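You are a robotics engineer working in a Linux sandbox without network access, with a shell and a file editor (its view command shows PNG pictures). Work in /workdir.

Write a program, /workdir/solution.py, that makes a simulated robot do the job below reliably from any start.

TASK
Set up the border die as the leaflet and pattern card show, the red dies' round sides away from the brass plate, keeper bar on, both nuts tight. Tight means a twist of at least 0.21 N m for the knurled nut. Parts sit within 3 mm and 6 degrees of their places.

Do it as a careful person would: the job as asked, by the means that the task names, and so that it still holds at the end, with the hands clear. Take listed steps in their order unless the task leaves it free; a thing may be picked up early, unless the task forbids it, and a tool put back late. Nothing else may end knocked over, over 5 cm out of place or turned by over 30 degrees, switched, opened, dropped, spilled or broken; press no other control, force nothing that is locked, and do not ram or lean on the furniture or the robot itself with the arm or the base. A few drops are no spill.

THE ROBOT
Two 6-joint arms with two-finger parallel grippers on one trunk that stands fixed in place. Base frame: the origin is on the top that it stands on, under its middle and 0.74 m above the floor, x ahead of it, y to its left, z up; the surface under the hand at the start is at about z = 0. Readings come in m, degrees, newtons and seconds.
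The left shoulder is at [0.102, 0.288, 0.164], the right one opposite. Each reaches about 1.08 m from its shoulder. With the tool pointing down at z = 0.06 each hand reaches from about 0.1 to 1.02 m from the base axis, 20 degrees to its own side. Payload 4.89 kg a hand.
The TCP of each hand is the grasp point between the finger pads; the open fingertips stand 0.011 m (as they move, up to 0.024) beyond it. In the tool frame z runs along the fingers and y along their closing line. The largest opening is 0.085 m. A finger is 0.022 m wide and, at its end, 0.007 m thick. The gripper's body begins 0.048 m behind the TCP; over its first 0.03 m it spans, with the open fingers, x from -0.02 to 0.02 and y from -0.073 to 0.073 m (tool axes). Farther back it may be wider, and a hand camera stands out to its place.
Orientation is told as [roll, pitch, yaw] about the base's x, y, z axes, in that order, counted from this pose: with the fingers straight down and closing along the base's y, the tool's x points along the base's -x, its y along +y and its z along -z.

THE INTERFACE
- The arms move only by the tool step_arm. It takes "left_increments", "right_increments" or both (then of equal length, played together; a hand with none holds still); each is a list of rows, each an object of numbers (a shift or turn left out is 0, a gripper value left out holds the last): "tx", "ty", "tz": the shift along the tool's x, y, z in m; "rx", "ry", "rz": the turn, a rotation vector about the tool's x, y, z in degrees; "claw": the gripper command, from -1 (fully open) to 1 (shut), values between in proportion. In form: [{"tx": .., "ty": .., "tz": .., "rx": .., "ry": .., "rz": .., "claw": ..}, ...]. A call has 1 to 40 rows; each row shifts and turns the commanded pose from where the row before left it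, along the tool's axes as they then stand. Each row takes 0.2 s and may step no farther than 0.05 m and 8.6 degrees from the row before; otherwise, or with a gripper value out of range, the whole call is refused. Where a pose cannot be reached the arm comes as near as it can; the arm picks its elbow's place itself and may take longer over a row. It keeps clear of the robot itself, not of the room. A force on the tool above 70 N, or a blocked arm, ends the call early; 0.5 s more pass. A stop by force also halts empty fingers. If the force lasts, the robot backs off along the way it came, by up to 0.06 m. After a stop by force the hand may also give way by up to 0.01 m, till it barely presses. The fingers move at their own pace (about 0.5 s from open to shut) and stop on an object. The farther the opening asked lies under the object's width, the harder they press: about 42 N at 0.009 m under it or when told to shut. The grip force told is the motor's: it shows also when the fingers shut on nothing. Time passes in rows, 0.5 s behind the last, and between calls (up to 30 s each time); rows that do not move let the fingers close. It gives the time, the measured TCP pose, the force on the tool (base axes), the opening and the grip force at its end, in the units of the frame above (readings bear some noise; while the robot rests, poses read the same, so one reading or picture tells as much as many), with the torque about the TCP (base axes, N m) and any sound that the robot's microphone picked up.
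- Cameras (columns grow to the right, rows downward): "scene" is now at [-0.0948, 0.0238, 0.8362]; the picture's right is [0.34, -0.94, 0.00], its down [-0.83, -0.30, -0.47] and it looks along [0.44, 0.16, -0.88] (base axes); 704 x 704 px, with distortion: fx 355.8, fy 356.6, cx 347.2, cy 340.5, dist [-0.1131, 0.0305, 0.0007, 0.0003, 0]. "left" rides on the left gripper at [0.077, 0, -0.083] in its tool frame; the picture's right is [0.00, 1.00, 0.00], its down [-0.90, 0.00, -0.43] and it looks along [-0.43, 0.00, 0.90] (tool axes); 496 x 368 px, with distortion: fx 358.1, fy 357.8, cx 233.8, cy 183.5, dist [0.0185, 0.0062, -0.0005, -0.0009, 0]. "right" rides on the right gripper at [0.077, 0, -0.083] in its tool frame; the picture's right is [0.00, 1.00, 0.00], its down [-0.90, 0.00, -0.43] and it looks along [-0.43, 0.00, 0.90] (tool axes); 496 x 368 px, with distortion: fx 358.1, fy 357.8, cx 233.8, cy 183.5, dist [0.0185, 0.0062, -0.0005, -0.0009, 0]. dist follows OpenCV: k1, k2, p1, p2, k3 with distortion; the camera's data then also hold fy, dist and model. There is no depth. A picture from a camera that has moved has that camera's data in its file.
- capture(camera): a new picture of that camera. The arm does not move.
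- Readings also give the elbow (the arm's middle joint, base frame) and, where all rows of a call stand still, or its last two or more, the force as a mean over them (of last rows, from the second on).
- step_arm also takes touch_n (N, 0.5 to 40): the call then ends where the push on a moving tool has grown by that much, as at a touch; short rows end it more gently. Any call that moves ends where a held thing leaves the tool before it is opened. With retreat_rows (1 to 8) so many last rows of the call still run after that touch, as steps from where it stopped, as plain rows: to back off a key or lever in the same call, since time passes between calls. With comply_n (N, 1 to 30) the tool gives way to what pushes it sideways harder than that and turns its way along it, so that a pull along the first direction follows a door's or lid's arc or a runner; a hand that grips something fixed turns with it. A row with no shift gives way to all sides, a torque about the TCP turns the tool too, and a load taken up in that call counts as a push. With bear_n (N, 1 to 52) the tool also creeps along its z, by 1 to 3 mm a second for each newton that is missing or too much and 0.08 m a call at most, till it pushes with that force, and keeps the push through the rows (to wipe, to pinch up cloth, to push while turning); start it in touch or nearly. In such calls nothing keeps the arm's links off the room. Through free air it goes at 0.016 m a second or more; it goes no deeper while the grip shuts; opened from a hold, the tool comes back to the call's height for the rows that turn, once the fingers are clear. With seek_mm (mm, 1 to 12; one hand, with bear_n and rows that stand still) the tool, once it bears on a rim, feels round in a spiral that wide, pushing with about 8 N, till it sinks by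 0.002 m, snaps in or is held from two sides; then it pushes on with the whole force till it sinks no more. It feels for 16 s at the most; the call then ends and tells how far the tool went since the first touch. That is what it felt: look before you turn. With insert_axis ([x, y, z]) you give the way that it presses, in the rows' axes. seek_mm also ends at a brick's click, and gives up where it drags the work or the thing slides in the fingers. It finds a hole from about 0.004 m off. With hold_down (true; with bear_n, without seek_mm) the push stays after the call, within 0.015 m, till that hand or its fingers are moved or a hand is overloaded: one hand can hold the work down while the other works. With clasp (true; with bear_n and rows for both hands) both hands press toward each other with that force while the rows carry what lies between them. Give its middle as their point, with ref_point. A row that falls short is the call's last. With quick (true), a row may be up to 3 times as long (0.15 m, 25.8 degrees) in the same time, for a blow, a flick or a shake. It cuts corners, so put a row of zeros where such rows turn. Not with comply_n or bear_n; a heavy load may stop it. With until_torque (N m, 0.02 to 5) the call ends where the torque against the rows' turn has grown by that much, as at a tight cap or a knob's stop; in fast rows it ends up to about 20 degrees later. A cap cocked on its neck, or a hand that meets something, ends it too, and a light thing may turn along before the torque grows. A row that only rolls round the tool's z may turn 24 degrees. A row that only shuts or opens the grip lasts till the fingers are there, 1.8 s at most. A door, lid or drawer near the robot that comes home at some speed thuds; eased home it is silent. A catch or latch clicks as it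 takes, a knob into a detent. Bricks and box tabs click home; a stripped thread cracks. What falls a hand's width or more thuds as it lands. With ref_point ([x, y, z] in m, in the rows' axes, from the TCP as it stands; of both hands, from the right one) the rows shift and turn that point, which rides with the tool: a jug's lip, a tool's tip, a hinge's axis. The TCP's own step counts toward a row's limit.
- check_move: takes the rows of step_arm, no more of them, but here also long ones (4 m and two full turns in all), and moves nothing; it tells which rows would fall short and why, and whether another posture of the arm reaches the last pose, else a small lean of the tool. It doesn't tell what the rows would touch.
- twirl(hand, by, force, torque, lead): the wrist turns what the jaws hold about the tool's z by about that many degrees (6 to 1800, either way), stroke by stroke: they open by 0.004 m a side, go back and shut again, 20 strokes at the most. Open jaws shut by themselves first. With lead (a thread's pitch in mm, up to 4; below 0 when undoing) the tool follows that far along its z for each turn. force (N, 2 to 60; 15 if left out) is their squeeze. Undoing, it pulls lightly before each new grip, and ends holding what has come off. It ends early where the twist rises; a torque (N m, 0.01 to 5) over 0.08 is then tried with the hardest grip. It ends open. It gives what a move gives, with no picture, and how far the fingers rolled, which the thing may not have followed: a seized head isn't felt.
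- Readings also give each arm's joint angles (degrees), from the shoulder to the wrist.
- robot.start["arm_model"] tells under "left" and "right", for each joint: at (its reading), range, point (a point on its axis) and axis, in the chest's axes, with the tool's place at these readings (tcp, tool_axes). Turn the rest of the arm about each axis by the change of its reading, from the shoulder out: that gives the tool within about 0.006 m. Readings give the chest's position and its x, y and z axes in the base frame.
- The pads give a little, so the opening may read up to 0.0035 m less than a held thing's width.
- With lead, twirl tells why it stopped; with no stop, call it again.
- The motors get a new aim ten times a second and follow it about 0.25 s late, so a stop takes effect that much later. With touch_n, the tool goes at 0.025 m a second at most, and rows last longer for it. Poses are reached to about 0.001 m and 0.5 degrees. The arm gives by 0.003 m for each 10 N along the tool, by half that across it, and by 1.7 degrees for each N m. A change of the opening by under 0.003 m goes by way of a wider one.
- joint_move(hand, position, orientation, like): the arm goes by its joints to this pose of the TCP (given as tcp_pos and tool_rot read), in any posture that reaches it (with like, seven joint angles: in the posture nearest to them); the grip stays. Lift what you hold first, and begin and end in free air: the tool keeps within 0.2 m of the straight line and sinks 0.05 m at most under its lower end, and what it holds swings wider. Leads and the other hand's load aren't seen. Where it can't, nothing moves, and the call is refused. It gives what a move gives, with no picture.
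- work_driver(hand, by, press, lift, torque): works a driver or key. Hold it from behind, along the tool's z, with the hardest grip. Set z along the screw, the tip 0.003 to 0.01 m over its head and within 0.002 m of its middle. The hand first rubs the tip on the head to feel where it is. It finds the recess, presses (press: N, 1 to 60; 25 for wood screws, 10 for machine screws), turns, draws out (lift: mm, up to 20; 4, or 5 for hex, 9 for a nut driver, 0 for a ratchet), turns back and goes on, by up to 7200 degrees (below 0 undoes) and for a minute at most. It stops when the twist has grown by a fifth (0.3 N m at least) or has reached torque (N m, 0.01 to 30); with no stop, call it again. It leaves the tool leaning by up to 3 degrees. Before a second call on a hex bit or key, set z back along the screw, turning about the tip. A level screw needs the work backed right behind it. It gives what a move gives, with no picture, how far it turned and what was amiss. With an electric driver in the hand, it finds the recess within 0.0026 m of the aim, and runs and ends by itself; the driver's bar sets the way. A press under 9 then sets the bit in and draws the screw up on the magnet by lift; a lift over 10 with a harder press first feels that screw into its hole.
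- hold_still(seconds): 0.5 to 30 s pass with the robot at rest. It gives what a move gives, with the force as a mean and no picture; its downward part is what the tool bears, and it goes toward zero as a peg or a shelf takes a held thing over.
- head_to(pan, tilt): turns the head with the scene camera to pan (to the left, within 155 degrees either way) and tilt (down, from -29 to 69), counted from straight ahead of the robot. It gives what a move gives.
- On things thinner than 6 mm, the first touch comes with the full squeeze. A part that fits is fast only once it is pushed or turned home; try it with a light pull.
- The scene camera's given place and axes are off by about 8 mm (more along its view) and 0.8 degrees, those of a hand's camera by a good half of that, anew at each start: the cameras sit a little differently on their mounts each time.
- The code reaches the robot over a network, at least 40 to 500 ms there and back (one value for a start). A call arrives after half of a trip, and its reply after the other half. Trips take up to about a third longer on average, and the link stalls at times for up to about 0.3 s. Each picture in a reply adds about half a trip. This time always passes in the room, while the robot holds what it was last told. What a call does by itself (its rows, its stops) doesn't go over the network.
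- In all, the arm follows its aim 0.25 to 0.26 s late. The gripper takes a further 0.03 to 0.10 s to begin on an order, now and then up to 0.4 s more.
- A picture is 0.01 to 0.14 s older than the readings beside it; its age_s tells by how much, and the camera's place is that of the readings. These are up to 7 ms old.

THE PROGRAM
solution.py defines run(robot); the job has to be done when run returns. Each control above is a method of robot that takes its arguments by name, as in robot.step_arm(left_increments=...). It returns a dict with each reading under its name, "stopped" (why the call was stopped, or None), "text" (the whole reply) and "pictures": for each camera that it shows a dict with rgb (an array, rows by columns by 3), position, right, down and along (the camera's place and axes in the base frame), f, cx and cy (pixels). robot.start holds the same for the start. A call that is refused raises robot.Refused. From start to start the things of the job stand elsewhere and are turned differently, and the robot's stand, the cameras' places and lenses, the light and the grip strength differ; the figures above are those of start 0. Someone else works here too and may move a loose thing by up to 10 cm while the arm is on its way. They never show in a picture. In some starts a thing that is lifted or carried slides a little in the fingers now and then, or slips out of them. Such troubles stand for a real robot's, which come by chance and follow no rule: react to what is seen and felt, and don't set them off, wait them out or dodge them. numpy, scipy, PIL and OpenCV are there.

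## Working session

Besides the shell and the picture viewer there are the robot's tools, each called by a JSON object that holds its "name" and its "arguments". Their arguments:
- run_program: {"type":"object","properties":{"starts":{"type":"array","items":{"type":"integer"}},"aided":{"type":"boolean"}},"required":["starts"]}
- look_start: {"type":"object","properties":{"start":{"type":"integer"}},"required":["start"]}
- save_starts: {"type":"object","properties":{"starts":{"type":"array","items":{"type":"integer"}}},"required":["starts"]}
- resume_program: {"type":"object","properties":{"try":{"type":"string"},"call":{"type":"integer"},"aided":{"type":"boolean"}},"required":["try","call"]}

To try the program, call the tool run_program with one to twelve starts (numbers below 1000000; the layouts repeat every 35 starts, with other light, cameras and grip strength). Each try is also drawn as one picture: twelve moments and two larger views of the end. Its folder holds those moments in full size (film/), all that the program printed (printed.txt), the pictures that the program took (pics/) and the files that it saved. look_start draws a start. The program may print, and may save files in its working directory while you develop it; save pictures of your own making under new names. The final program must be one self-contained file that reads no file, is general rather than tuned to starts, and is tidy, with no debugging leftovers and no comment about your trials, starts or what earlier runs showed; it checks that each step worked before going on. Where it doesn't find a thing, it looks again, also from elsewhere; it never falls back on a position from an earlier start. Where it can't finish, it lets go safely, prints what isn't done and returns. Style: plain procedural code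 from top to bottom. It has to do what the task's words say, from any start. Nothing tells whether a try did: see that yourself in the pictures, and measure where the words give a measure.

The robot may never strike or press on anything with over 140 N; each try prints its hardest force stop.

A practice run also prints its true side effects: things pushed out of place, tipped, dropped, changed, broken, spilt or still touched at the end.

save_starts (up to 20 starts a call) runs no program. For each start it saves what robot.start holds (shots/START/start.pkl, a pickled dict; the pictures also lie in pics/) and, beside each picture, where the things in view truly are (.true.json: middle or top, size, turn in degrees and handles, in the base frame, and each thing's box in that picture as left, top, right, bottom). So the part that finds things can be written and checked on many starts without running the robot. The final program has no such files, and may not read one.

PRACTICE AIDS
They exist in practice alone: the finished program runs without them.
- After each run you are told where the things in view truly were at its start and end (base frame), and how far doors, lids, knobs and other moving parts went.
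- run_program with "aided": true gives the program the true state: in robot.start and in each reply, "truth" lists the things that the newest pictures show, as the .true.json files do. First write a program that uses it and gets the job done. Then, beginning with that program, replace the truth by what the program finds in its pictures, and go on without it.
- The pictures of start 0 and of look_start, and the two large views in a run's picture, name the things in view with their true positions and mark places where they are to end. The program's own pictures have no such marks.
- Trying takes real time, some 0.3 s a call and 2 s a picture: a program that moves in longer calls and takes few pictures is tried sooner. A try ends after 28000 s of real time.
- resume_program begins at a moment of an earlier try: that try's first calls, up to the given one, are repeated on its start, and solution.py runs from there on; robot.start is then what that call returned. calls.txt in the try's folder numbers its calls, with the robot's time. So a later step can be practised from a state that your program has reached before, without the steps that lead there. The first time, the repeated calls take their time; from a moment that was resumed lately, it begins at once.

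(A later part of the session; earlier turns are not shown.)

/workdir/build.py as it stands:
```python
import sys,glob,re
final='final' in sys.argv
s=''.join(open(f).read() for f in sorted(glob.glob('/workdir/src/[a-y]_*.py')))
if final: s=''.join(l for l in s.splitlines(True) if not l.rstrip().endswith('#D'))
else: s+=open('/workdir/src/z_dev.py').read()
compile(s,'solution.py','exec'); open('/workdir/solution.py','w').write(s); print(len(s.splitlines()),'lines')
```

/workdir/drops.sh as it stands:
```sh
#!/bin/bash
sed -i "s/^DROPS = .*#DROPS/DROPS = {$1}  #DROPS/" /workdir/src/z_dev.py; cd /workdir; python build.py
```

{"name": "resume_program", "arguments": {"try": "042_start82", "call": 567, "aided": true}}

```text
start 82: the program ran to its end; ended at 1171 s after 238 calls; force stops 0; side effects: none; picture: runs/043_start82/film.png
truly, at the start (base frame, m): yellow dot die middle [0.402, -0.09, 0.025], turned 13.0 degrees; red scale die middle [0.385, 0.049, 0.025], turned 29.0 degrees; blue ring die middle [0.442, 0.364, 0.025], turned -104.0 degrees; green star die middle [0.346, 0.316, 0.025], turned -34.0 degrees; blue ring die middle [0.423, -0.327, 0.025], turned -149.0 degrees; red scale die middle [0.328, -0.481, 0.025], turned 67.0 degrees; red scale die middle [0.096, -0.077, 0.025], turned -34.0 degrees; keeper bar middle [0.218, -0.031, 0.005], turned -92.0 degrees; knurled nut middle [0.428, -0.038, 0.007], turned 3.0 degrees; knurled nut middle [0.232, -0.287, 0.007], turned -36.0 degrees; die leaflet middle [0.62, 0.044, 0.133], turned -95.0 degrees; pattern card middle [0.541, -0.402, 0.05], turned -76.0 degrees; white line die middle [0.32, -0.32, 0.025], turned -96.0 degrees
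truly, at the end (base frame, m): red scale die middle [0.325, 0.108, 0.035], turned -90.0 degrees; yellow dot die middle [0.325, 0.081, 0.035], turned 0.0 degrees; red scale die middle [0.325, 0.054, 0.035], turned -90.0 degrees; blue ring die middle [0.325, -0.027, 0.035], turned 180.0 degrees; green star die middle [0.325, 0.0, 0.035], turned -90.0 degrees; blue ring die middle [0.325, 0.027, 0.035], turned -90.0 degrees; red scale die middle [0.325, -0.054, 0.035], turned -90.0 degrees; yellow dot die middle [0.325, -0.081, 0.035], turned -90.0 degrees; red scale die middle [0.325, -0.108, 0.035], turned -90.0 degrees; keeper bar middle [0.218, -0.031, 0.005], turned -92.0 degrees; knurled nut middle [0.428, -0.038, 0.007], turned 3.0 degrees; knurled nut middle [0.232, -0.287, 0.007], turned -36.0 degrees
calls 238 cpu 29 ['Stopped: enough. Not done: keeper bar, first nut, second nut\n']
```

```bash
cd /workdir; grep -v "  keeper\|stand/lie\|arc \[" runs/043_start82/dev.txt | cut -c1-130 | head -60
```

```text
== red die for pocket 9 842.6
search red
   upended? [ 0.284 -0.054  0.008] [ 0.286 -0.054  0.05 ] 0.38 15 9.1 0.0 0.0 1.29
   upended? [ 0.287 -0.058  0.008] [ 0.285 -0.053  0.05 ] 0.7 28 12.2 0.0 0.0 0.09
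  draw [  0.279  -0.052   0.075 209.8     0.   ] [-1. -0. -0.]
  drew [  0.244  -0.053   0.066 209.8     0.   ] [-0.3, 0.5, 0.4] None
  plan red right [  0.277  -0.046   0.051 165.      0.   ] 2.43 True True
   measured red [ 0.2362 -0.0473  0.0099] -1.6 up 0.0 q 0.51
   vs truth #69 [-0.9  0.  -0.1] yaw -177.6 tilt 90
  plan red right [  0.261  -0.048   0.027 178.387 -40.   ] 4.18 False True
search red
   upended? [ 0.275 -0.052  0.008] [ 0.284 -0.043  0.05 ] 0.0 0 1.4 0.0 0.0 0.04
  plan red right [ 0.274 -0.062  0.051 30.     0.   ] 1.54 True True
   measured red [ 0.2355 -0.0477  0.0099] -1.0 up 0.0 q 0.57
   vs truth #158 [-1.5 -0.1 -0.1] yaw -177.0 tilt 90
  plan red right [ 0.253 -0.048  0.026 -0.973  0.   ] 7.33 False True
   measured red [ 0.2375 -0.0474  0.0099] -1.2 up 0.0 q 0.41
   vs truth #161 [ 0.5  0.  -0.1] yaw -177.2 tilt 90
  plan red right [ 0.255 -0.048  0.026 -1.205  0.   ] 6.82 False True
  took 0.0201 20.7 [ 0.0178 -0.      0.016 ] [0.1, -0.4, 0.3]
  lowered 9.8 [-0.1 -0.4  9.8  0.   0. ] True [0.0, -0.3, -0.5]
  plan red right [ 0.12  -0.12   0.051  0.     0.   ] 0.14 True True
   measured red [ 0.1186 -0.1204  0.0099] -0.8 up 0.0 q 0.53
   vs truth #188 [ 0.6  0.2 -0.1] yaw -176.8 tilt 90
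  plan red right [ 0.148 -0.121  0.026 -0.823 50.   ] 3.02 False True
   measured red [ 0.118  -0.1209  0.0098] -0.6 up 0.0 q 0.7
   vs truth #191 [ 0.  -0.2 -0.2] yaw -176.6 tilt 90
  plan red right [ 0.147 -0.121  0.026 -0.552 50.   ] 3.14 False True
  took 0.0201 20.3 [0.0072 0.     0.0326] [-0.2, 1.0, 0.6]
  lowered -0.3 [ 1.1 -0.6 -0.3  0.1 -0.1] True [-1.1, -0.4, -0.3]
  plan red right [ 0.4   -0.2    0.051 90.     0.   ] 0.19 True True
   measured red [ 0.4015 -0.2005  0.0001] 88.8 up 1.0 q 0.55
   vs truth #214 [0.5 0.5 0.1] yaw -0.2 tilt 0
  plan red right [ 0.402 -0.2    0.051 88.75   0.   ] 0.19 True True
  took 0.0143 20.8 [0.     0.     0.0512] [-0.4, 0.4, 0.3]
  hold [-0.2  0.  -0.7] 0.0 q 0.63 0.41 29 19 0.0143
   vs truth #227 [ 0.  -0.5  0.6] yaw 0.1 tilt 0
   true slide [ 0.3  0.1 -0. ] tilt 0
  lowered -0.1 [-0.3  0.4 -0.1 -0.3 -0.1] True [0.3, -0.5, -0.3]
  shows 0.81
Traceback (most recent call last):
  File "solution.py", line 1683, in run
    fit_part(job, *step)
    ~~~~~~~~^^^^^^^^^^^^
  File "solution.py", line 1829, in fit_part
    raise RuntimeError("enough")
RuntimeError: enough
Stopped: enough. Not done: keeper bar, first nut, second nut
```

```bash
cd /workdir && ./drops.sh "" >/dev/null; python build.py final; awk 'length>120' solution.py | wc -l; grep -c "#D\|dev_" solution.py; grep -n "print(" solution.py; python - <<'E'
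import ast,re
s=open('/workdir/solution.py').read(); t=ast.parse(s)
names=[n.name for n in t.body if isinstance(n,ast.FunctionDef)]+[x.id for n in t.body if isinstance(n,ast.Assign) for tg in n.targets for x in ast.walk(tg) if isinstance(x,ast.Name)]
print('unused:',[n for n in names if len(re.findall(r'\b'+n+r'\b',s))<2])
for f in [n for n in ast.walk(t) if isinstance(n,ast.FunctionDef)]:
    used={x.id for x in ast.walk(f) if isinstance(x,ast.Name) and isinstance(x.ctx,ast.Load)}
    st={x.id for x in ast.walk(f) if isinstance(x,ast.Name) and isinstance(x.ctx,ast.Store)}|{a.arg for a in f.args.args}
    u=st-used-{'_'}
    if u: print(f.name,u)
E
cp solution.py final_044.py; rm -rf src_044; cp -r src src_044; diff final_041.py solution.py | head -70
```

```text
1654 lines
0
0
1487:    print(f"A part ({grasp.thing.kind}) was missed or has slipped; looking where it lies.")
1648:        print(f"Stopped: {trouble}. Not done:", ", ".join(step[0] for step in steps if step[0] not in job.done))
unused: ['run']
173c173
<     models = dict.fromkeys(("blue", "green", "yellow", "white"), square_die)
---
>     models = dict.fromkeys(("blue", "green", "yellow", "white"), square_die) | {"shank": shank}
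647a648,664
> def find_upended(job, view, kind):
>     """A die that stands on its head, so that just a sliver of its colour shows under its shank; or None."""
>     shifts = shift_grid([0.012, 0, 0], [0, 0.012, 0], 0.001)
>     for point, pixel, _ in patches(view, view.masks[kind].astype(np.uint8), 0.008, 15e-6, 300e-6):
>         die = new_thing(kind, point * [1, 1, 0])
>         die.pixel = pixel
>         if is_fixture(job, view, die):
>             continue
>         guesses = [new_thing("shank", die.place + (DIE_TOP - SHANK_TOP) * UP, turned(yaw)) for yaw in range(0, 90, 6)]
>         shank = refine([view], best_match(view, guesses, shifts), (0.01, 0.01, 0.0003, 0.1, 0.1, 0.2))
>         top = ring(point_of(shank, 0, 0, SHANK_TOP), 0.007)
>         plain = np.ptp(sample(view.light, project(view, top))) < 0.3 and share(view, "wood", top) < 0.2
>         if plain and shank.score > 12 and shank.quality > 0.55 and from_sheets(job, shank.place) > 0.03:
>             return new_thing(kind, top.mean(axis=0) - DIE_TOP * UP)
>     return None
> 
> 
1056c1073
<     Each time that more tries are allowed, it looks from other places.
---
>     Each time that more tries are allowed, it looks from other places. A die that stands on its head is tipped over.
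1070a1088,1090
>         upended = view and kind in PATTERN and kind in job.dropped and find_upended(job, view, kind)
>         if upended and not known(job, kind, tries):
>             draw_clear(job, hand, upended, job.holder.axes[:, 1])
1226c1246
<         draw_clear(job, hand, found, top_of(found), job.holder.axes[:, 1])
---
>         draw_clear(job, hand, found, job.holder.axes[:, 1])
1249c1269
<     draw_clear(job, hand, found, top_of(found), heading(yaw_of(found) + 90))
---
>     draw_clear(job, hand, found, heading(yaw_of(found) + 90))
1253c1273
< def draw_clear(job, hand, thing, top, across):
---
> def draw_clear(job, hand, thing, across):
1256c1276
<     cylinders, points = obstacles(job, hand, thing), gripper_points(0)
---
>     cylinders, points, top = obstacles(job, hand, thing), gripper_points(0), top_of(thing)
1466a1487
>     print(f"A part ({grasp.thing.kind}) was missed or has slipped; looking where it lies.")
```

{"name": "run_program", "arguments": {"starts": [111,112,113,114,115,116,117,118,119,120,121,122]}}

```text
start 111: the program ran to its end; ended at 901 s after 475 calls; force stops 0; side effects: none; picture: runs/044_start111/film.png
truly, at the start (base frame, m): red scale die middle [0.243, 0.3, 0.025], turned -88.0 degrees; yellow dot die middle [0.313, -0.128, 0.025], turned 70.0 degrees; red scale die middle [0.166, 0.165, 0.025], turned 165.0 degrees; blue ring die middle [0.284, 0.339, 0.025], turned -37.0 degrees; green star die middle [0.366, 0.484, 0.025], turned 29.0 degrees; blue ring die middle [0.405, -0.054, 0.025], turned 177.0 degrees; red scale die middle [0.189, -0.325, 0.025], turned -45.0 degrees; yellow dot die middle [0.454, 0.14, 0.025], turned -69.0 degrees; red scale die middle [0.46, 0.085, 0.025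], turned -158.0 degrees; keeper bar middle [0.235, 0.1, 0.005], turned -90.0 degrees; knurled nut middle [0.386, 0.42, 0.007], turned 96.0 degrees; knurled nut middle [0.437, 0.005, 0.007], turned -162.0 degrees; die leaflet middle [0.64, 0.099, 0.133], turned -95.0 degrees; pattern card middle [0.549, -0.311, 0.05], turned -83.0 degrees; white line die middle [0.32, -0.22, 0.025], turned -96.0 degrees
truly, at the end (base frame, m): red scale die middle [0.325, 0.208, 0.035], turned -90.0 degrees; yellow dot die middle [0.325, 0.019, 0.035], turned 90.0 degrees; red scale die middle [0.325, 0.046, 0.035], turned -90.0 degrees; blue ring die middle [0.325, 0.073, 0.035], turned 0.0 degrees; green star die middle [0.325, 0.1, 0.035], turned 90.0 degrees; blue ring die middle [0.325, 0.127, 0.035], turned -180.0 degrees; red scale die middle [0.325, -0.008, 0.035], turned -91.0 degrees; yellow dot die middle [0.325, 0.181, 0.035], turned 0.0 degrees; red scale die middle [0.325, 0.154, 0.035], turned -90.0 degrees; keeper bar middle [0.326, 0.1, 0.039], turned -90.0 degrees; knurled nut middle [0.325, -0.052, 0.051], turned 52.0 degrees; knurled nut middle [0.325, 0.252, 0.051], turned -177.0 degrees

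start 112: the program ran to its end; ended at 1070 s after 573 calls; force stops 0; side effects: none; picture: runs/044_start112/film.png
truly, at the start (base frame, m): red scale die middle [0.334, 0.207, 0.025], turned 13.0 degrees; red scale die middle [0.1, -0.276, 0.025], turned -62.0 degrees; blue ring die middle [0.402, -0.156, 0.025], turned -97.0 degrees; green star die middle [0.069, 0.058, 0.025], turned -131.0 degrees; red scale die middle [0.276, -0.203, 0.025], turned 57.0 degrees; yellow dot die middle [0.314, 0.051, 0.025], turned 36.0 degrees; red scale die middle [0.455, -0.403, 0.025], turned 1.0 degrees; keeper bar middle [0.222, -0.239, 0.005], turned -89.0 degrees; knurled nut middle [0.443, -0.091, 0.007], turned 176.0 degrees; knurled nut middle [0.449, -0.47, 0.007], turned -88.0 degrees; die leaflet middle [0.631, -0.199, 0.133], turned -79.0 degrees; pattern card middle [0.632, -0.601, 0.05], turned -65.0 degrees; white line die middle [0.255, 0.12, 0.025], turned 7.0 degrees
truly, at the end (base frame, m): red scale die middle [0.325, -0.092, 0.035], turned -90.0 degrees; yellow dot die middle [0.325, -0.281, 0.035], turned -180.0 degrees; red scale die middle [0.325, -0.308, 0.035], turned -90.0 degrees; blue ring die middle [0.325, -0.173, 0.035], turned -180.0 degrees; green star die middle [0.325, -0.2, 0.035], turned -90.0 degrees; blue ring die middle [0.325, -0.227, 0.035], turned 90.0 degrees; red scale die middle [0.325, -0.146, 0.035], turned -90.0 degrees; yellow dot die middle [0.325, -0.119, 0.035], turned 0.0 degrees; red scale die middle [0.325, -0.253, 0.035], turned -90.0 degrees; keeper bar middle [0.325, -0.2, 0.039], turned -90.0 degrees; knurled nut middle [0.325, -0.048, 0.051], turned 157.0 degrees; knurled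 nut middle [0.325, -0.352, 0.051], turned -120.0 degrees

start 113: the program ran to its end; ended at 1160 s after 608 calls; force stops 0; side effects: none; picture: runs/044_start113/film.png
truly, at the start (base frame, m): red scale die middle [0.134, 0.046, 0.025], turned -136.0 degrees; yellow dot die middle [0.417, 0.041, 0.025], turned 175.0 degrees; red scale die middle [0.368, -0.25, 0.025], turned -118.0 degrees; green star die middle [0.477, 0.069, 0.025], turned -114.0 degrees; blue ring die middle [0.385, -0.005, 0.025], turned -107.0 degrees; red scale die middle [0.123, -0.221, 0.025], turned -95.0 degrees; yellow dot die middle [0.476, 0.313, 0.025], turned 102.0 degrees; red scale die middle [0.318, -0.369, 0.025], turned 22.0 degrees; keeper bar middle [0.24, 0.142, 0.005], turned -99.0 degrees; knurled nut middle [0.451, 0.199, 0.007], turned 31.0 degrees; knurled nut middle [0.38, -0.337, 0.007], turned -129.0 degrees; die leaflet middle [0.639, 0.045, 0.133], turned -98.0 degrees; white line die middle [0.255, 0.37, 0.025], turned 7.0 degrees; white line die middle [0.32, -0.27, 0.025], turned -96.0 degrees
truly, at the end (base frame, m): red scale die middle [0.325, 0.104, 0.035], turned -90.0 degrees; yellow dot die middle [0.325, 0.131, 0.035], turned 180.0 degrees; red scale die middle [0.325, -0.004, 0.035], turned -90.0 degrees; blue ring die middle [0.325, 0.023, 0.035], turned -180.0 degrees; green star die middle [0.325, 0.05, 0.035], turned 180.0 degrees; blue ring die middle [0.325, 0.077, 0.035], turned 90.0 degrees; red scale die middle [0.325, 0.158, 0.035], turned -90.0 degrees; yellow dot die middle [0.325, -0.031, 0.035], turned 90.0 degrees; red scale die middle [0.325, -0.058, 0.035], turned -89.0 degrees; keeper bar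 middle [0.324, 0.051, 0.039], turned -90.0 degrees; knurled nut middle [0.325, 0.202, 0.051], turned 8.0 degrees; knurled nut middle [0.325, -0.102, 0.051], turned -142.0 degrees
A part (blue) was missed or has slipped; looking where it lies.
A part (blue) was missed or has slipped; looking where it lies.
A part (nut) was missed or has slipped; looking where it lies.

start 114: the program ran to its end; ended at 952 s after 509 calls; force stops 0; side effects: none; picture: runs/044_start114/film.png
truly, at the start (base frame, m): red scale die middle [0.207, 0.27, 0.025], turned 7.0 degrees; red scale die middle [0.291, -0.369, 0.025], turned 159.0 degrees; blue ring die middle [0.476, 0.153, 0.025], turned -103.0 degrees; green star die middle [0.216, 0.383, 0.025], turned -155.0 degrees; red scale die middle [0.379, -0.309, 0.025], turned -74.0 degrees; yellow dot die middle [0.416, 0.039, 0.025], turned -20.0 degrees; red scale die middle [0.206, -0.418, 0.025], turned 32.0 degrees; keeper bar middle [0.214, -0.158, 0.005], turned -102.0 degrees; knurled nut middle [0.05, 0.112, 0.007], turned -47.0 degrees; knurled nut middle [0.438, -0.245, 0.007], turned 50.0 degrees; die leaflet middle [0.641, -0.114, 0.133], turned -95.0 degrees; white line die middle [0.32, -0.42, 0.025], turned -96.0 degrees; pattern card middle [0.581, -0.531, 0.05], turned -108.0 degrees
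truly, at the end (base frame, m): red scale die middle [0.325, -0.208, 0.035], turned -90.0 degrees; yellow dot die middle [0.325, -0.181, 0.035], turned 180.0 degrees; red scale die middle [0.325, -0.154, 0.035], turned -90.0 degrees; blue ring die middle [0.325, -0.073, 0.035], turned -180.0 degrees; green star die middle [0.325, -0.1, 0.035], turned 180.0 degrees; blue ring die middle [0.325, -0.127, 0.035], turned 0.0 degrees; red scale die middle [0.325, -0.046, 0.035], turned -90.0 degrees; yellow dot die middle [0.325, -0.019, 0.035], turned 0.0 degrees; red scale die middle [0.325, 0.008, 0.035], turned -90.0 degrees; keeper bar middle [0.326, -0.101, 0.039], turned -90.0 degrees; knurled nut middle [0.325, -0.252, 0.051], turned -110.0 degrees; knurled nut middle [0.325, 0.052, 0.051], turned 33.0 degrees

start 115: the program ran to its end; ended at 1203 s after 741 calls; force stops 0; side effects: none; picture: runs/044_start115/film.png
truly, at the start (base frame, m): red scale die middle [0.25, 0.348, 0.025], turned -125.0 degrees; yellow dot die middle [0.407, -0.209, 0.025], turned -97.0 degrees; red scale die middle [0.435, -0.364, 0.025], turned -80.0 degrees; blue ring die middle [0.378, -0.141, 0.025], turned -140.0 degrees; green star die middle [0.396, -0.011, 0.025], turned 63.0 degrees; blue ring die middle [0.387, -0.306, 0.025], turned 25.0 degrees; red scale die middle [0.438, -0.304, 0.025], turned 16.0 degrees; yellow dot die middle [0.332, 0.13, 0.025], turned -170.0 degrees; keeper bar middle [0.19, -0.079, 0.005], turned -79.0 degrees; knurled nut middle [0.43, 0.288, 0.007], turned -105.0 degrees; knurled nut middle [0.299, -0.478, 0.007], turned 34.0 degrees; white line die middle [0.32, -0.42, 0.025], turned -96.0 degrees; pattern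 card middle [0.531, -0.558, 0.05], turned -75.0 degrees; die leaflet middle [0.633, -0.119, 0.133], turned -101.0 degrees; white line die middle [0.255, 0.22, 0.025], turned 7.0 degrees
truly, at the end (base frame, m): red scale die middle [0.325, -0.208, 0.035], turned -90.0 degrees; yellow dot die middle [0.325, -0.019, 0.035], turned -90.0 degrees; red scale die middle [0.325, -0.154, 0.035], turned -90.0 degrees; blue ring die middle [0.325, -0.073, 0.035], turned -90.0 degrees; green star die middle [0.325, -0.1, 0.035], turned 0.0 degrees; blue ring die middle [0.325, -0.127, 0.035], turned 90.0 degrees; red scale die middle [0.325, -0.046, 0.035], turned -91.0 degrees; yellow dot die middle [0.325, -0.181, 0.035], turned 180.0 degrees; red scale die middle [0.325, 0.008, 0.035], turned -90.0 degrees; keeper bar middle [0.324, -0.1, 0.039], turned -90.0 degrees; knurled nut middle [0.325, 0.052, 0.051], turned -119.0 degrees; knurled nut middle [0.325, -0.252, 0.051], turned -33.0 degrees
A part (red) was missed or has slipped; looking where it lies.

start 116: the program ran to its end; ended at 722 s after 569 calls; force stops 0; side effects: none; picture: runs/044_start116/film.png
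truly, at the start (base frame, m): red scale die middle [0.485, 0.058, 0.025], turned -75.0 degrees; red scale die middle [0.33, -0.266, 0.025], turned 52.0 degrees; blue ring die middle [0.188, 0.333, 0.025], turned 160.0 degrees; green star die middle [0.384, 0.2, 0.025], turned -64.0 degrees; red scale die middle [0.411, -0.374, 0.025], turned -120.0 degrees; yellow dot die middle [0.076, 0.137, 0.025], turned 57.0 degrees; red scale die middle [0.25, -0.31, 0.025], turned -158.0 degrees; keeper bar middle [0.21, -0.019, 0.005], turned -88.0 degrees; knurled nut middle [0.34, 0.314, 0.007], turned 51.0 degrees; knurled nut middle [0.398, -0.238, 0.007], turned -142.0 degrees; pattern card middle [0.602, -0.497, 0.05], turned -78.0 degrees; die leaflet middle [0.638, 0.003, 0.133], turned -98.0 degrees; white line die middle [0.32, -0.37, 0.025], turned -96.0 degrees; white line die middle [0.255, 0.27, 0.025], turned 7.0 degrees
truly, at the end (base frame, m): red scale die middle [0.485, 0.058, 0.025], turned -75.0 degrees; yellow dot die middle [0.258, -0.492, 0.025], turned 72.0 degrees; red scale die middle [0.33, -0.266, 0.025], turned 52.0 degrees; blue ring die middle [0.325, -0.023, 0.035], turned 90.0 degrees; green star die middle [0.325, -0.05, 0.035], turned 0.0 degrees; blue ring die middle [0.15, -0.366, 0.025], turned -146.0 degrees; red scale die middle [0.411, -0.374, 0.025], turned -120.0 degrees; yellow dot die middle [0.076, 0.137, 0.025], turned 57.0 degrees; red scale die middle [0.25, -0.31, 0.025], turned -158.0 degrees; keeper bar middle [0.21, -0.019, 0.005], turned -88.0 degrees; knurled nut middle [0.34, 0.314, 0.007], turned 51.0 degrees; knurled nut middle [0.398, -0.238, 0.007], turned -142.0 degrees
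A part (blue) was missed or has slipped; looking where it lies.
A part (blue) was missed or has slipped; looking where it lies.
A part (blue) was missed or has slipped; looking where it lies.
A part (blue) was missed or has slipped; looking where it lies.
A part (blue) was missed or has slipped; looking where it lies.
Stopped: no blue die for pocket 6 was found that a hand could take. Not done: blue die for pocket 6, yellow die for pocket 2, yellow die for pocket 8, red die for pocket 3, red die for pocket 7, red die for pocket 1, red die for pocket 9, keeper bar, first nut, second nut

start 117: the program ran to its end; ended at 1045 s after 561 calls; force stops 0; side effects: none; picture: runs/044_start117/film.png
truly, at the start (base frame, m): red scale die middle [0.243, 0.39, 0.025], turned -107.0 degrees; yellow dot die middle [0.402, -0.09, 0.025], turned 13.0 degrees; red scale die middle [0.385, 0.049, 0.025], turned 29.0 degrees; blue ring die middle [0.442, 0.364, 0.025], turned -104.0 degrees; green star die middle [0.346, 0.316, 0.025], turned -34.0 degrees; blue ring die middle [0.423, -0.327, 0.025], turned -149.0 degrees; red scale die middle [0.328, -0.481, 0.025], turned 67.0 degrees; red scale die middle [0.096, -0.077, 0.025], turned -34.0 degrees; keeper bar middle [0.218, -0.031, 0.005], turned -92.0 degrees; knurled nut middle [0.428, -0.038, 0.007], turned 3.0 degrees; knurled nut middle [0.232, -0.287, 0.007], turned -36.0 degrees; die leaflet middle [0.62, 0.044, 0.133], turned -95.0 degrees; pattern card middle [0.541, -0.402, 0.05], turned -76.0 degrees; white line die middle [0.255, 0.32, 0.025], turned 7.0 degrees; white line die middle [0.32, -0.32, 0.025], turned -96.0 degrees
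truly, at the end (base frame, m): red scale die middle [0.325, 0.108, 0.035], turned -90.0 degrees; yellow dot die middle [0.325, 0.081, 0.035], turned 0.0 degrees; red scale die middle [0.325, 0.054, 0.035], turned -91.0 degrees; blue ring die middle [0.325, -0.027, 0.035], turned -180.0 degrees; green star die middle [0.325, 0.0, 0.035], turned -90.0 degrees; blue ring die middle [0.325, 0.027, 0.035], turned -90.0 degrees; red scale die middle [0.325, -0.108, 0.035], turned -90.0 degrees; yellow dot die middle [0.325, -0.081, 0.035], turned -90.0 degrees; red scale die middle [0.325, -0.054, 0.035], turned -90.0 degrees; keeper bar middle [0.325, 0.0, 0.039], turned -90.0 degrees; knurled nut middle [0.325, 0.152, 0.051], turned 6.0 degrees; knurled nut middle [0.325, -0.152, 0.051], turned -21.0 degrees
A part (nut) was missed or has slipped; looking where it lies.
A part (nut) was missed or has slipped; looking where it lies.

start 118: the program ran to its end; ended at 1177 s after 694 calls; force stops 0; side effects: none; picture: runs/044_start118/film.png
truly, at the start (base frame, m): yellow dot die middle [0.262, -0.357, 0.025], turned -124.0 degrees; red scale die middle [0.452, -0.102, 0.025], turned 127.0 degrees; blue ring die middle [0.072, 0.148, 0.025], turned -172.0 degrees; green star die middle [0.274, 0.246, 0.025], turned 35.0 degrees; blue ring die middle [0.187, -0.25, 0.025], turned -16.0 degrees; red scale die middle [0.426, -0.325, 0.025], turned 83.0 degrees; yellow dot die middle [0.413, 0.431, 0.025], turned 34.0 degrees; red scale die middle [0.133, -0.072, 0.025], turned -29.0 degrees; keeper bar middle [0.254, 0.005, 0.005], turned -91.0 degrees; knurled nut middle [0.4, 0.087, 0.007], turned -166.0 degrees; die leaflet middle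 [0.632, 0.111, 0.133], turned -99.0 degrees; pattern card middle [0.583, -0.41, 0.05], turned -72.0 degrees; white line die middle [0.32, -0.32, 0.025], turned -96.0 degrees
truly, at the end (base frame, m): red scale die middle [0.325, 0.108, 0.035], turned -90.0 degrees; yellow dot die middle [0.325, 0.081, 0.035], turned -180.0 degrees; red scale die middle [0.325, -0.108, 0.035], turned -90.0 degrees; blue ring die middle [0.325, -0.027, 0.035], turned 180.0 degrees; green star die middle [0.325, 0.0, 0.035], turned 0.0 degrees; blue ring die middle [0.325, 0.027, 0.035], turned 90.0 degrees; red scale die middle [0.325, 0.054, 0.035], turned -90.0 degrees; yellow dot die middle [0.325, -0.081, 0.035], turned 0.0 degrees; red scale die middle [0.325, -0.054, 0.035], turned -90.0 degrees; keeper bar middle [0.324, 0.0, 0.039], turned -90.0 degrees; knurled nut middle [0.325, -0.152, 0.051], turned 85.0 degrees; knurled nut middle [0.325, 0.152, 0.051], turned -125.0 degrees
A part (red) was missed or has slipped; looking where it lies.
A part (red) was missed or has slipped; looking where it lies.

start 119: the program ran to its end; ended at 949 s after 522 calls; force stops 0; side effects: none; picture: runs/044_start119/film.png
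truly, at the start (base frame, m): red scale die middle [0.367, 0.157, 0.025], turned -20.0 degrees; yellow dot die middle [0.373, -0.403, 0.025], turned -163.0 degrees; red scale die middle [0.233, -0.057, 0.025], turned -55.0 degrees; blue ring die middle [0.453, 0.031, 0.025], turned 2.0 degrees; green star die middle [0.199, 0.167, 0.025], turned 70.0 degrees; blue ring die middle [0.422, -0.294, 0.025], turned -143.0 degrees; red scale die middle [0.338, -0.304, 0.025], turned 69.0 degrees; yellow dot die middle [0.38, 0.357, 0.025], turned 140.0 degrees; red scale die middle [0.089, -0.223, 0.025], turned 47.0 degrees; keeper bar middle [0.185, -0.05, 0.005], turned -90.0 degrees; knurled nut middle [0.218, 0.226, 0.007], turned -98.0 degrees; knurled nut middle [0.085, -0.102, 0.007], turned -27.0 degrees; die leaflet middle [0.597, 0.011, 0.133], turned -90.0 degrees; pattern card middle [0.53, -0.465, 0.05], turned -96.0 degrees
truly, at the end (base frame, m): red scale die middle [0.275, -0.104, 0.035], turned -90.0 degrees; yellow dot die middle [0.275, 0.031, 0.035], turned -179.0 degrees; red scale die middle [0.275, 0.004, 0.035], turned -90.0 degrees; blue ring die middle [0.275, -0.023, 0.035], turned 0.0 degrees; green star die middle [0.275, -0.05, 0.035], turned 0.0 degrees; blue ring die middle [0.275, -0.077, 0.035], turned -180.0 degrees; red scale die middle [0.275, -0.158, 0.035], turned -91.0 degrees; yellow dot die middle [0.275, -0.131, 0.035], turned -180.0 degrees; red scale die middle [0.275, 0.058, 0.035], turned -90.0 degrees; keeper bar middle [0.275, -0.049, 0.039], turned -90.0 degrees; knurled nut middle [0.275, -0.202, 0.051], turned -131.0 degrees; knurled nut middle [0.275, 0.102, 0.051], turned -43.0 degrees
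A part (nut) was missed or has slipped; looking where it lies.

start 120: the program ran to its end; ended at 992 s after 538 calls; force stops 0; side effects: none; picture: runs/044_start120/film.png
truly, at the start (base frame, m): red scale die middle [0.343, 0.31, 0.025], turned -150.0 degrees; yellow dot die middle [0.215, -0.098, 0.025], turned -178.0 degrees; red scale die middle [0.221, -0.34, 0.025], turned -3.0 degrees; blue ring die middle [0.302, 0.436, 0.025], turned -18.0 degrees; green star die middle [0.193, 0.09, 0.025], turned 178.0 degrees; blue ring die middle [0.123, -0.199, 0.025], turned 26.0 degrees; red scale die middle [0.25, -0.449, 0.025], turned -140.0 degrees; yellow dot die middle [0.259, -0.028, 0.025], turned -62.0 degrees; red scale die middle [0.537, -0.322, 0.025], turned -172.0 degrees; keeper bar middle [0.403, -0.074, 0.005], turned -91.0 degrees; knurled nut middle [0.245, 0.263, 0.007], turned 39.0 degrees; knurled nut middle [0.381, -0.379, 0.007], turned -127.0 degrees; die leaflet middle [0.633, 0.035, 0.133], turned -86.0 degrees; pattern card middle [0.65, -0.404, 0.05], turned -76.0 degrees; white line die middle [0.32, -0.32, 0.025], turned -96.0 degrees; white line die middle [0.255, 0.32, 0.025], turned 7.0 degrees
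truly, at the end (base frame, m): red scale die middle [0.325, 0.054, 0.035], turned -90.0 degrees; yellow dot die middle [0.325, -0.081, 0.035], turned 180.0 degrees; red scale die middle [0.325, -0.054, 0.035], turned -90.0 degrees; blue ring die middle [0.325, -0.027, 0.035], turned -90.0 degrees; green star die middle [0.325, 0.0, 0.035], turned 180.0 degrees; blue ring die middle [0.325, 0.027, 0.035], turned -90.0 degrees; red scale die middle [0.325, -0.108, 0.035], turned -90.0 degrees; yellow dot die middle [0.325, 0.081, 0.035], turned -90.0 degrees; red scale die middle [0.325, 0.108, 0.035], turned -90.0 degrees; keeper bar middle [0.325, 0.0, 0.039], turned -90.0 degrees; knurled nut middle [0.325, 0.152, 0.051], turned 20.0 degrees; knurled nut middle [0.325, -0.152, 0.051], turned -128.0 degrees

start 121: the program ran to its end; ended at 1014 s after 573 calls; force stops 0; side effects: none; picture: runs/044_start121/film.png
truly, at the start (base frame, m): red scale die middle [0.137, 0.309, 0.025], turned -45.0 degrees; yellow dot die middle [0.4, 0.054, 0.025], turned -50.0 degrees; red scale die middle [0.206, -0.284, 0.025], turned 105.0 degrees; blue ring die middle [0.379, 0.35, 0.025], turned -178.0 degrees; green star die middle [0.332, 0.374, 0.025], turned -149.0 degrees; blue ring die middle [0.328, -0.365, 0.025], turned 56.0 degrees; red scale die middle [0.361, -0.267, 0.025], turned 109.0 degrees; yellow dot die middle [0.068, 0.184, 0.025], turned -144.0 degrees; red scale die middle [0.075, -0.107, 0.025], turned -27.0 degrees; keeper bar middle [0.199, 0.071, 0.005], turned -96.0 degrees; knurled nut middle [0.059, 0.306, 0.007], turned 107.0 degrees; knurled nut middle [0.396, 0.1, 0.007], turned -85.0 degrees; die leaflet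 middle [0.619, 0.146, 0.133], turned -95.0 degrees; pattern card middle [0.651, -0.307, 0.05], turned -65.0 degrees; white line die middle [0.32, -0.22, 0.025], turned -96.0 degrees
truly, at the end (base frame, m): red scale die middle [0.325, 0.154, 0.035], turned -90.0 degrees; yellow dot die middle [0.325, 0.181, 0.035], turned -90.0 degrees; red scale die middle [0.325, -0.008, 0.035], turned -90.0 degrees; blue ring die middle [0.325, 0.127, 0.035], turned -180.0 degrees; green star die middle [0.325, 0.1, 0.035], turned -90.0 degrees; blue ring die middle [0.325, 0.073, 0.035], turned 0.0 degrees; red scale die middle [0.325, 0.208, 0.035], turned -90.0 degrees; yellow dot die middle [0.325, 0.019, 0.035], turned -180.0 degrees; red scale die middle [0.325, 0.046, 0.035], turned -90.0 degrees; keeper bar middle [0.325, 0.1, 0.039], turned -90.0 degrees; knurled nut middle [0.325, -0.052, 0.051], turned 82.0 degrees; knurled nut middle [0.325, 0.252, 0.051], turned -127.0 degrees
A part (yellow) was missed or has slipped; looking where it lies.

start 122: the program ran to its end; ended at 1170 s after 619 calls; force stops 0; side effects: none; picture: runs/044_start122/film.png
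truly, at the start (base frame, m): red scale die middle [0.36, 0.329, 0.025], turned 93.0 degrees; yellow dot die middle [0.26, -0.229, 0.025], turned 63.0 degrees; red scale die middle [0.145, -0.294, 0.025], turned -112.0 degrees; blue ring die middle [0.3, 0.293, 0.025], turned 57.0 degrees; blue ring die middle [0.395, -0.04, 0.025], turned 111.0 degrees; red scale die middle [0.465, 0.022, 0.025], turned -63.0 degrees; yellow dot die middle [0.396, 0.07, 0.025], turned -80.0 degrees; red scale die middle [0.399, -0.15, 0.025], turned 62.0 degrees; keeper bar middle [0.161, 0.047, 0.005], turned 64.0 degrees; knurled nut middle [0.386, 0.452, 0.007], turned 61.0 degrees; knurled nut middle [0.449, -0.262, 0.007], turned 17.0 degrees; die leaflet middle [0.627, 0.091, 0.133], turned -94.0 degrees
truly, at the end (base frame, m): red scale die middle [0.325, 0.108, 0.035], turned -90.0 degrees; yellow dot die middle [0.325, -0.081, 0.035], turned 0.0 degrees; red scale die middle [0.325, -0.108, 0.035], turned -90.0 degrees; blue ring die middle [0.325, -0.027, 0.035], turned 0.0 degrees; green star die middle [0.325, 0.0, 0.035], turned 90.0 degrees; blue ring die middle [0.325, 0.027, 0.035], turned 90.0 degrees; red scale die middle [0.325, 0.054, 0.035], turned -90.0 degrees; yellow dot die middle [0.325, 0.081, 0.035], turned -90.0 degrees; red scale die middle [0.325, -0.054, 0.035], turned -90.0 degrees; keeper bar middle [0.325, 0.0, 0.039], turned 90.0 degrees; knurled nut middle [0.325, -0.152, 0.051], turned 53.0 degrees; knurled nut middle [0.325, 0.152, 0.051], turned -3.0 degrees
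A part (green) was missed or has slipped; looking where it lies.
A part (red) was missed or has slipped; looking where it lies.
A part (nut) was missed or has slipped; looking where it lies.
```

```bash
cd /workdir && for d in runs/044_start*; do echo "## $d: $(cut -c1-200 $d/printed.txt | sed 's/ was missed or has slipped; looking where it lies.//' | tr '\n' ' ')"; done
```

```text
## runs/044_start111: 
## runs/044_start112: 
## runs/044_start113: A part (blue) A part (blue) A part (nut) 
## runs/044_start114: 
## runs/044_start115: A part (red) 
## runs/044_start116: A part (blue) A part (blue) A part (blue) A part (blue) A part (blue) Stopped: no blue die for pocket 6 was found that a hand could take. Not done: blue die for pocket 6, yellow die for pocket 2, yellow die for pocket 8, red die for pocket 3, red die for pocket 7, red d 
## runs/044_start117: A part (nut) A part (nut) 
## runs/044_start118: A part (red) A part (red) 
## runs/044_start119: A part (nut) 
## runs/044_start120: 
## runs/044_start121: A part (yellow) 
## runs/044_start122: A part (green) A part (red) A part (nut) 
```

```bash
cd /workdir && python build.py; ls runs | grep -E "start(11|46|81|116)$"; ls runs/044_start116/pics | grep png | wc -l
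```

```text
1839 lines
022_start11
023_start11
024_start11
044_start116
144
```

{"name": "run_program", "arguments": {"starts": [116], "aided": true}}

```text
start 116: the program ran to its end; ended at 673 s after 604 calls; force stops 0; side effects: none; picture: runs/045_start116/film.png
truly, at the start (base frame, m): red scale die middle [0.485, 0.058, 0.025], turned -75.0 degrees; red scale die middle [0.33, -0.266, 0.025], turned 52.0 degrees; blue ring die middle [0.188, 0.333, 0.025], turned 160.0 degrees; green star die middle [0.384, 0.2, 0.025], turned -64.0 degrees; red scale die middle [0.411, -0.374, 0.025], turned -120.0 degrees; yellow dot die middle [0.076, 0.137, 0.025], turned 57.0 degrees; red scale die middle [0.25, -0.31, 0.025], turned -158.0 degrees; keeper bar middle [0.21, -0.019, 0.005], turned -88.0 degrees; knurled nut middle [0.34, 0.314, 0.007], turned 51.0 degrees; knurled nut middle [0.398, -0.238, 0.007], turned -142.0 degrees; pattern card middle [0.602, -0.497, 0.05], turned -78.0 degrees; die leaflet middle [0.638, 0.003, 0.133], turned -98.0 degrees; white line die middle [0.32, -0.37, 0.025], turned -96.0 degrees; white line die middle [0.255, 0.27, 0.025], turned 7.0 degrees
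truly, at the end (base frame, m): red scale die middle [0.485, 0.058, 0.025], turned -75.0 degrees; yellow dot die middle [0.258, -0.492, 0.025], turned 72.0 degrees; red scale die middle [0.33, -0.266, 0.025], turned 52.0 degrees; blue ring die middle [0.325, -0.023, 0.035], turned 90.0 degrees; green star die middle [0.325, -0.05, 0.035], turned 0.0 degrees; blue ring die middle [0.15, -0.366, 0.025], turned -146.0 degrees; red scale die middle [0.411, -0.374, 0.025], turned -120.0 degrees; yellow dot die middle [0.076, 0.137, 0.025], turned 57.0 degrees; red scale die middle [0.25, -0.31, 0.025], turned -158.0 degrees; keeper bar middle [0.21, -0.019, 0.005], turned -88.0 degrees; knurled nut middle [0.34, 0.314, 0.007], turned 51.0 degrees; knurled nut middle [0.398, -0.238, 0.007], turned -142.0 degrees
calls 604 cpu 82 ['Stopped: no blue die for pocket 6 was found that a hand could take. Not done: blue die for']
```

```bash
cd /workdir && cp final_044.py solution.py; sed -n '/== blue die for pocket 4/,/== yellow die for pocket 2/p' runs/045_start116/dev.txt | grep -v "  keeper\|stand/lie\|arc \[" | cut -c1-150 | head -90
```

```text
== blue die for pocket 4 123.1
  plan blue right [  0.188   0.344   0.051 150.      0.   ] 2.54 True True
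   measured blue [0.1879 0.333  0.0001] 70.2 up 1.0 q 0.67
   vs truth #83 [-0.1  0.   0.1] yaw 0.2 tilt 0
  plan blue right [  0.188   0.333   0.051 160.239   0.   ] 1.57 True True
   measured blue [0.1881 0.333  0.0001] 70.5 up 1.0 q 0.65
   vs truth #86 [ 0.1 -0.   0.1] yaw 0.5 tilt 0
  plan blue right [  0.188   0.333   0.051 160.476   0.   ] 1.54 True True
  took 0.014 33.8 [-0.0002 -0.      0.0512] [0.2, -0.7, 1.2]
  hold [ 0.1  0.  -0.8] 0.0 q 0.52 0.6 21 24 0.014
   vs truth #99 [-0.2 -0.3  0.4] yaw 0.1 tilt 0
   true slide [-0.2 -0.2 -0.4] tilt 0
  lowered -0.3 [-0.3 -0.  -0.3  0.2  0. ] False [0.2, -1.8, 5.4]
  shows 0.7
== blue die for pocket 6 164.2
search blue
  plan blue right [ 0.155 -0.365  0.052 30.    45.   ] 3.16 False False
  plan blue right [ 0.156 -0.367  0.052 15.    45.   ] 3.82 False False
  plan blue right [ 0.153 -0.363  0.052 45.    45.   ] 3.86 False False
  plan blue left [ 0.155 -0.365  0.052 30.    45.   ] 4.39 False False
  plan blue right [ 0.162 -0.369  0.049  0.    60.   ] 4.75 False False
  plan blue left [ 0.153 -0.363  0.052 45.    45.   ] 4.77 False False
  plan blue right [ 0.154 -0.356  0.049 60.    60.   ] 4.9 False False
  plan blue right [ 0.156 -0.369  0.052  0.    45.   ] 4.93 False False
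  plan blue right [ 0.151 -0.361  0.052 60.    45.   ] 5.08 False False
  plan blue right [  0.161  -0.373   0.049 345.     60.   ] 5.4 False False
  plan blue right [ 0.161 -0.365  0.049 15.    60.   ] 5.42 False False
  plan blue left [ 0.156 -0.367  0.052 15.    45.   ] 5.45 False False
  plan blue right [ 0.157 -0.358  0.049 45.    60.   ] 5.54 False False
  plan blue right [ 0.151 -0.354  0.049 75.    60.   ] 5.59 False False
  plan blue right [  0.16   -0.377   0.049 330.     60.   ] 5.69 False False
  plan blue right [ 0.147 -0.354  0.049 90.    60.   ] 5.92 False False
  plan blue right [  0.157  -0.38    0.049 315.     60.   ] 6.13 False False
  plan blue right [  0.163  -0.379   0.045 330.     72.   ] 6.24 False False
  plan blue right [  0.143  -0.354   0.049 105.     60.   ] 6.3 False False
  plan blue right [ 0.147 -0.35   0.045 90.    72.   ] 6.46 False False
  plan blue right [ 0.156 -0.352  0.045 60.    72.   ] 6.62 False False
  plan blue left [ 0.156 -0.369  0.052  0.    45.   ] 6.94 False False
  plan blue right [  0.142  -0.35    0.045 105.     72.   ] 6.98 False False
  plan blue left [ 0.161 -0.365  0.049 15.    60.   ] 7.13 False False
  plan blue right [ 0.155 -0.365  0.052 30.    45.   ] 3.16 False False
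  plan blue right [ 0.156 -0.367  0.052 15.    45.   ] 3.82 False False
  plan blue right [ 0.153 -0.363  0.052 45.    45.   ] 3.86 False False
  plan blue left [ 0.155 -0.365  0.052 30.    45.   ] 3.89 False False
  plan blue left [ 0.153 -0.363  0.052 45.    45.   ] 4.27 False False
  plan blue right [ 0.162 -0.369  0.049  0.    60.   ] 4.75 False False
  plan blue right [ 0.154 -0.356  0.049 60.    60.   ] 4.9 False False
  plan blue right [ 0.156 -0.369  0.052  0.    45.   ] 4.93 False False
  plan blue left [ 0.156 -0.367  0.052 15.    45.   ] 4.95 False False
  plan blue right [ 0.151 -0.361  0.052 60.    45.   ] 5.07 False False
  plan blue right [  0.161  -0.373   0.049 345.     60.   ] 5.4 False False
  plan blue right [ 0.161 -0.365  0.049 15.    60.   ] 5.42 False False
  plan blue right [ 0.157 -0.358  0.049 45.    60.   ] 5.54 False False
  plan blue right [ 0.151 -0.354  0.049 75.    60.   ] 5.59 False False
  plan blue right [  0.16   -0.377   0.049 330.     60.   ] 5.69 False False
  plan blue right [ 0.147 -0.354  0.049 90.    60.   ] 5.91 False False
  plan blue right [  0.157  -0.38    0.049 315.     60.   ] 6.13 False False
  plan blue right [  0.163  -0.379   0.045 330.     72.   ] 6.24 False False
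  plan blue right [  0.143  -0.354   0.049 105.     60.   ] 6.3 False False
  plan blue left [ 0.156 -0.369  0.052  0.    45.   ] 6.44 False False
  plan blue right [ 0.147 -0.35   0.045 90.    72.   ] 6.45 False False
  plan blue right [ 0.156 -0.352  0.045 60.    72.   ] 6.61 False False
  plan blue left [ 0.161 -0.365  0.049 15.    60.   ] 6.63 False False
  plan blue right [  0.142  -0.35    0.045 105.     72.   ] 6.98 False False
search blue
  plan blue right [ 0.157 -0.358  0.052 45.    45.   ] 2.6 False False
  plan blue right [ 0.158 -0.36   0.052 30.    45.   ] 2.63 False True
   measured blue [ 0.1505 -0.3657  0.0001] 34.3 up 1.0 q 0.74
   vs truth #292 [0.5 0.3 0.1] yaw 0.3 tilt 0
  plan blue right [ 0.158 -0.361  0.052 34.347 45.   ] 2.58 False True
A part (blue) was missed or has slipped; looking where it lies.
search blue
   upended? [ 0.145 -0.349  0.008] [ 0.152 -0.364  0.05 ] 0.47 28 5.8 0.38 0.19 1.33
   upended? [ 0.138 -0.334  0.008] [ 0.145 -0.349  0.05 ] 0.38 23 -1.3 0.0 1.0 0.09
  plan blue right [ 0.158 -0.36   0.052 30.    45.   ] 2.57 False True
   measured blue [ 0.151  -0.3656  0.0001] 34.9 up 1.0 q 0.68
   vs truth #389 [1.  0.4 0.1] yaw 0.9 tilt 0
  plan blue right [ 0.159 -0.36   0.052 34.939 45.   ] 2.59 False True
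A part (blue) was missed or has slipped; looking where it lies.
search blue
   upended? [ 0.14  -0.356  0.008] [ 0.151 -0.37   0.05 ] 0.43 26 4.8 0.32 0.2 1.21
  plan blue right [ 0.157 -0.358  0.052 45.    45.   ] 2.65 False False
  plan blue right [ 0.159 -0.36   0.052 30.    45.   ] 2.68 False True
   measured blue [ 0.1508 -0.3654  0.0001] 34.5 up 1.0 q 0.67
   vs truth #488 [0.8 0.6 0.1] yaw 0.5 tilt 0
  plan blue right [ 0.158 -0.36   0.052 34.489 45.   ] 2.59 False True
A part (blue) was missed or has slipped; looking where it lies.
search blue
   upended? [ 0.143 -0.349  0.008] [ 0.151 -0.362  0.05 ] 0.33 15 6.8 0.13 0.48 0.86
   upended? [ 0.136 -0.335  0.008] [ 0.147 -0.348  0.05 ] 0.28 17 -1.1 0.0 1.0 0.54
```

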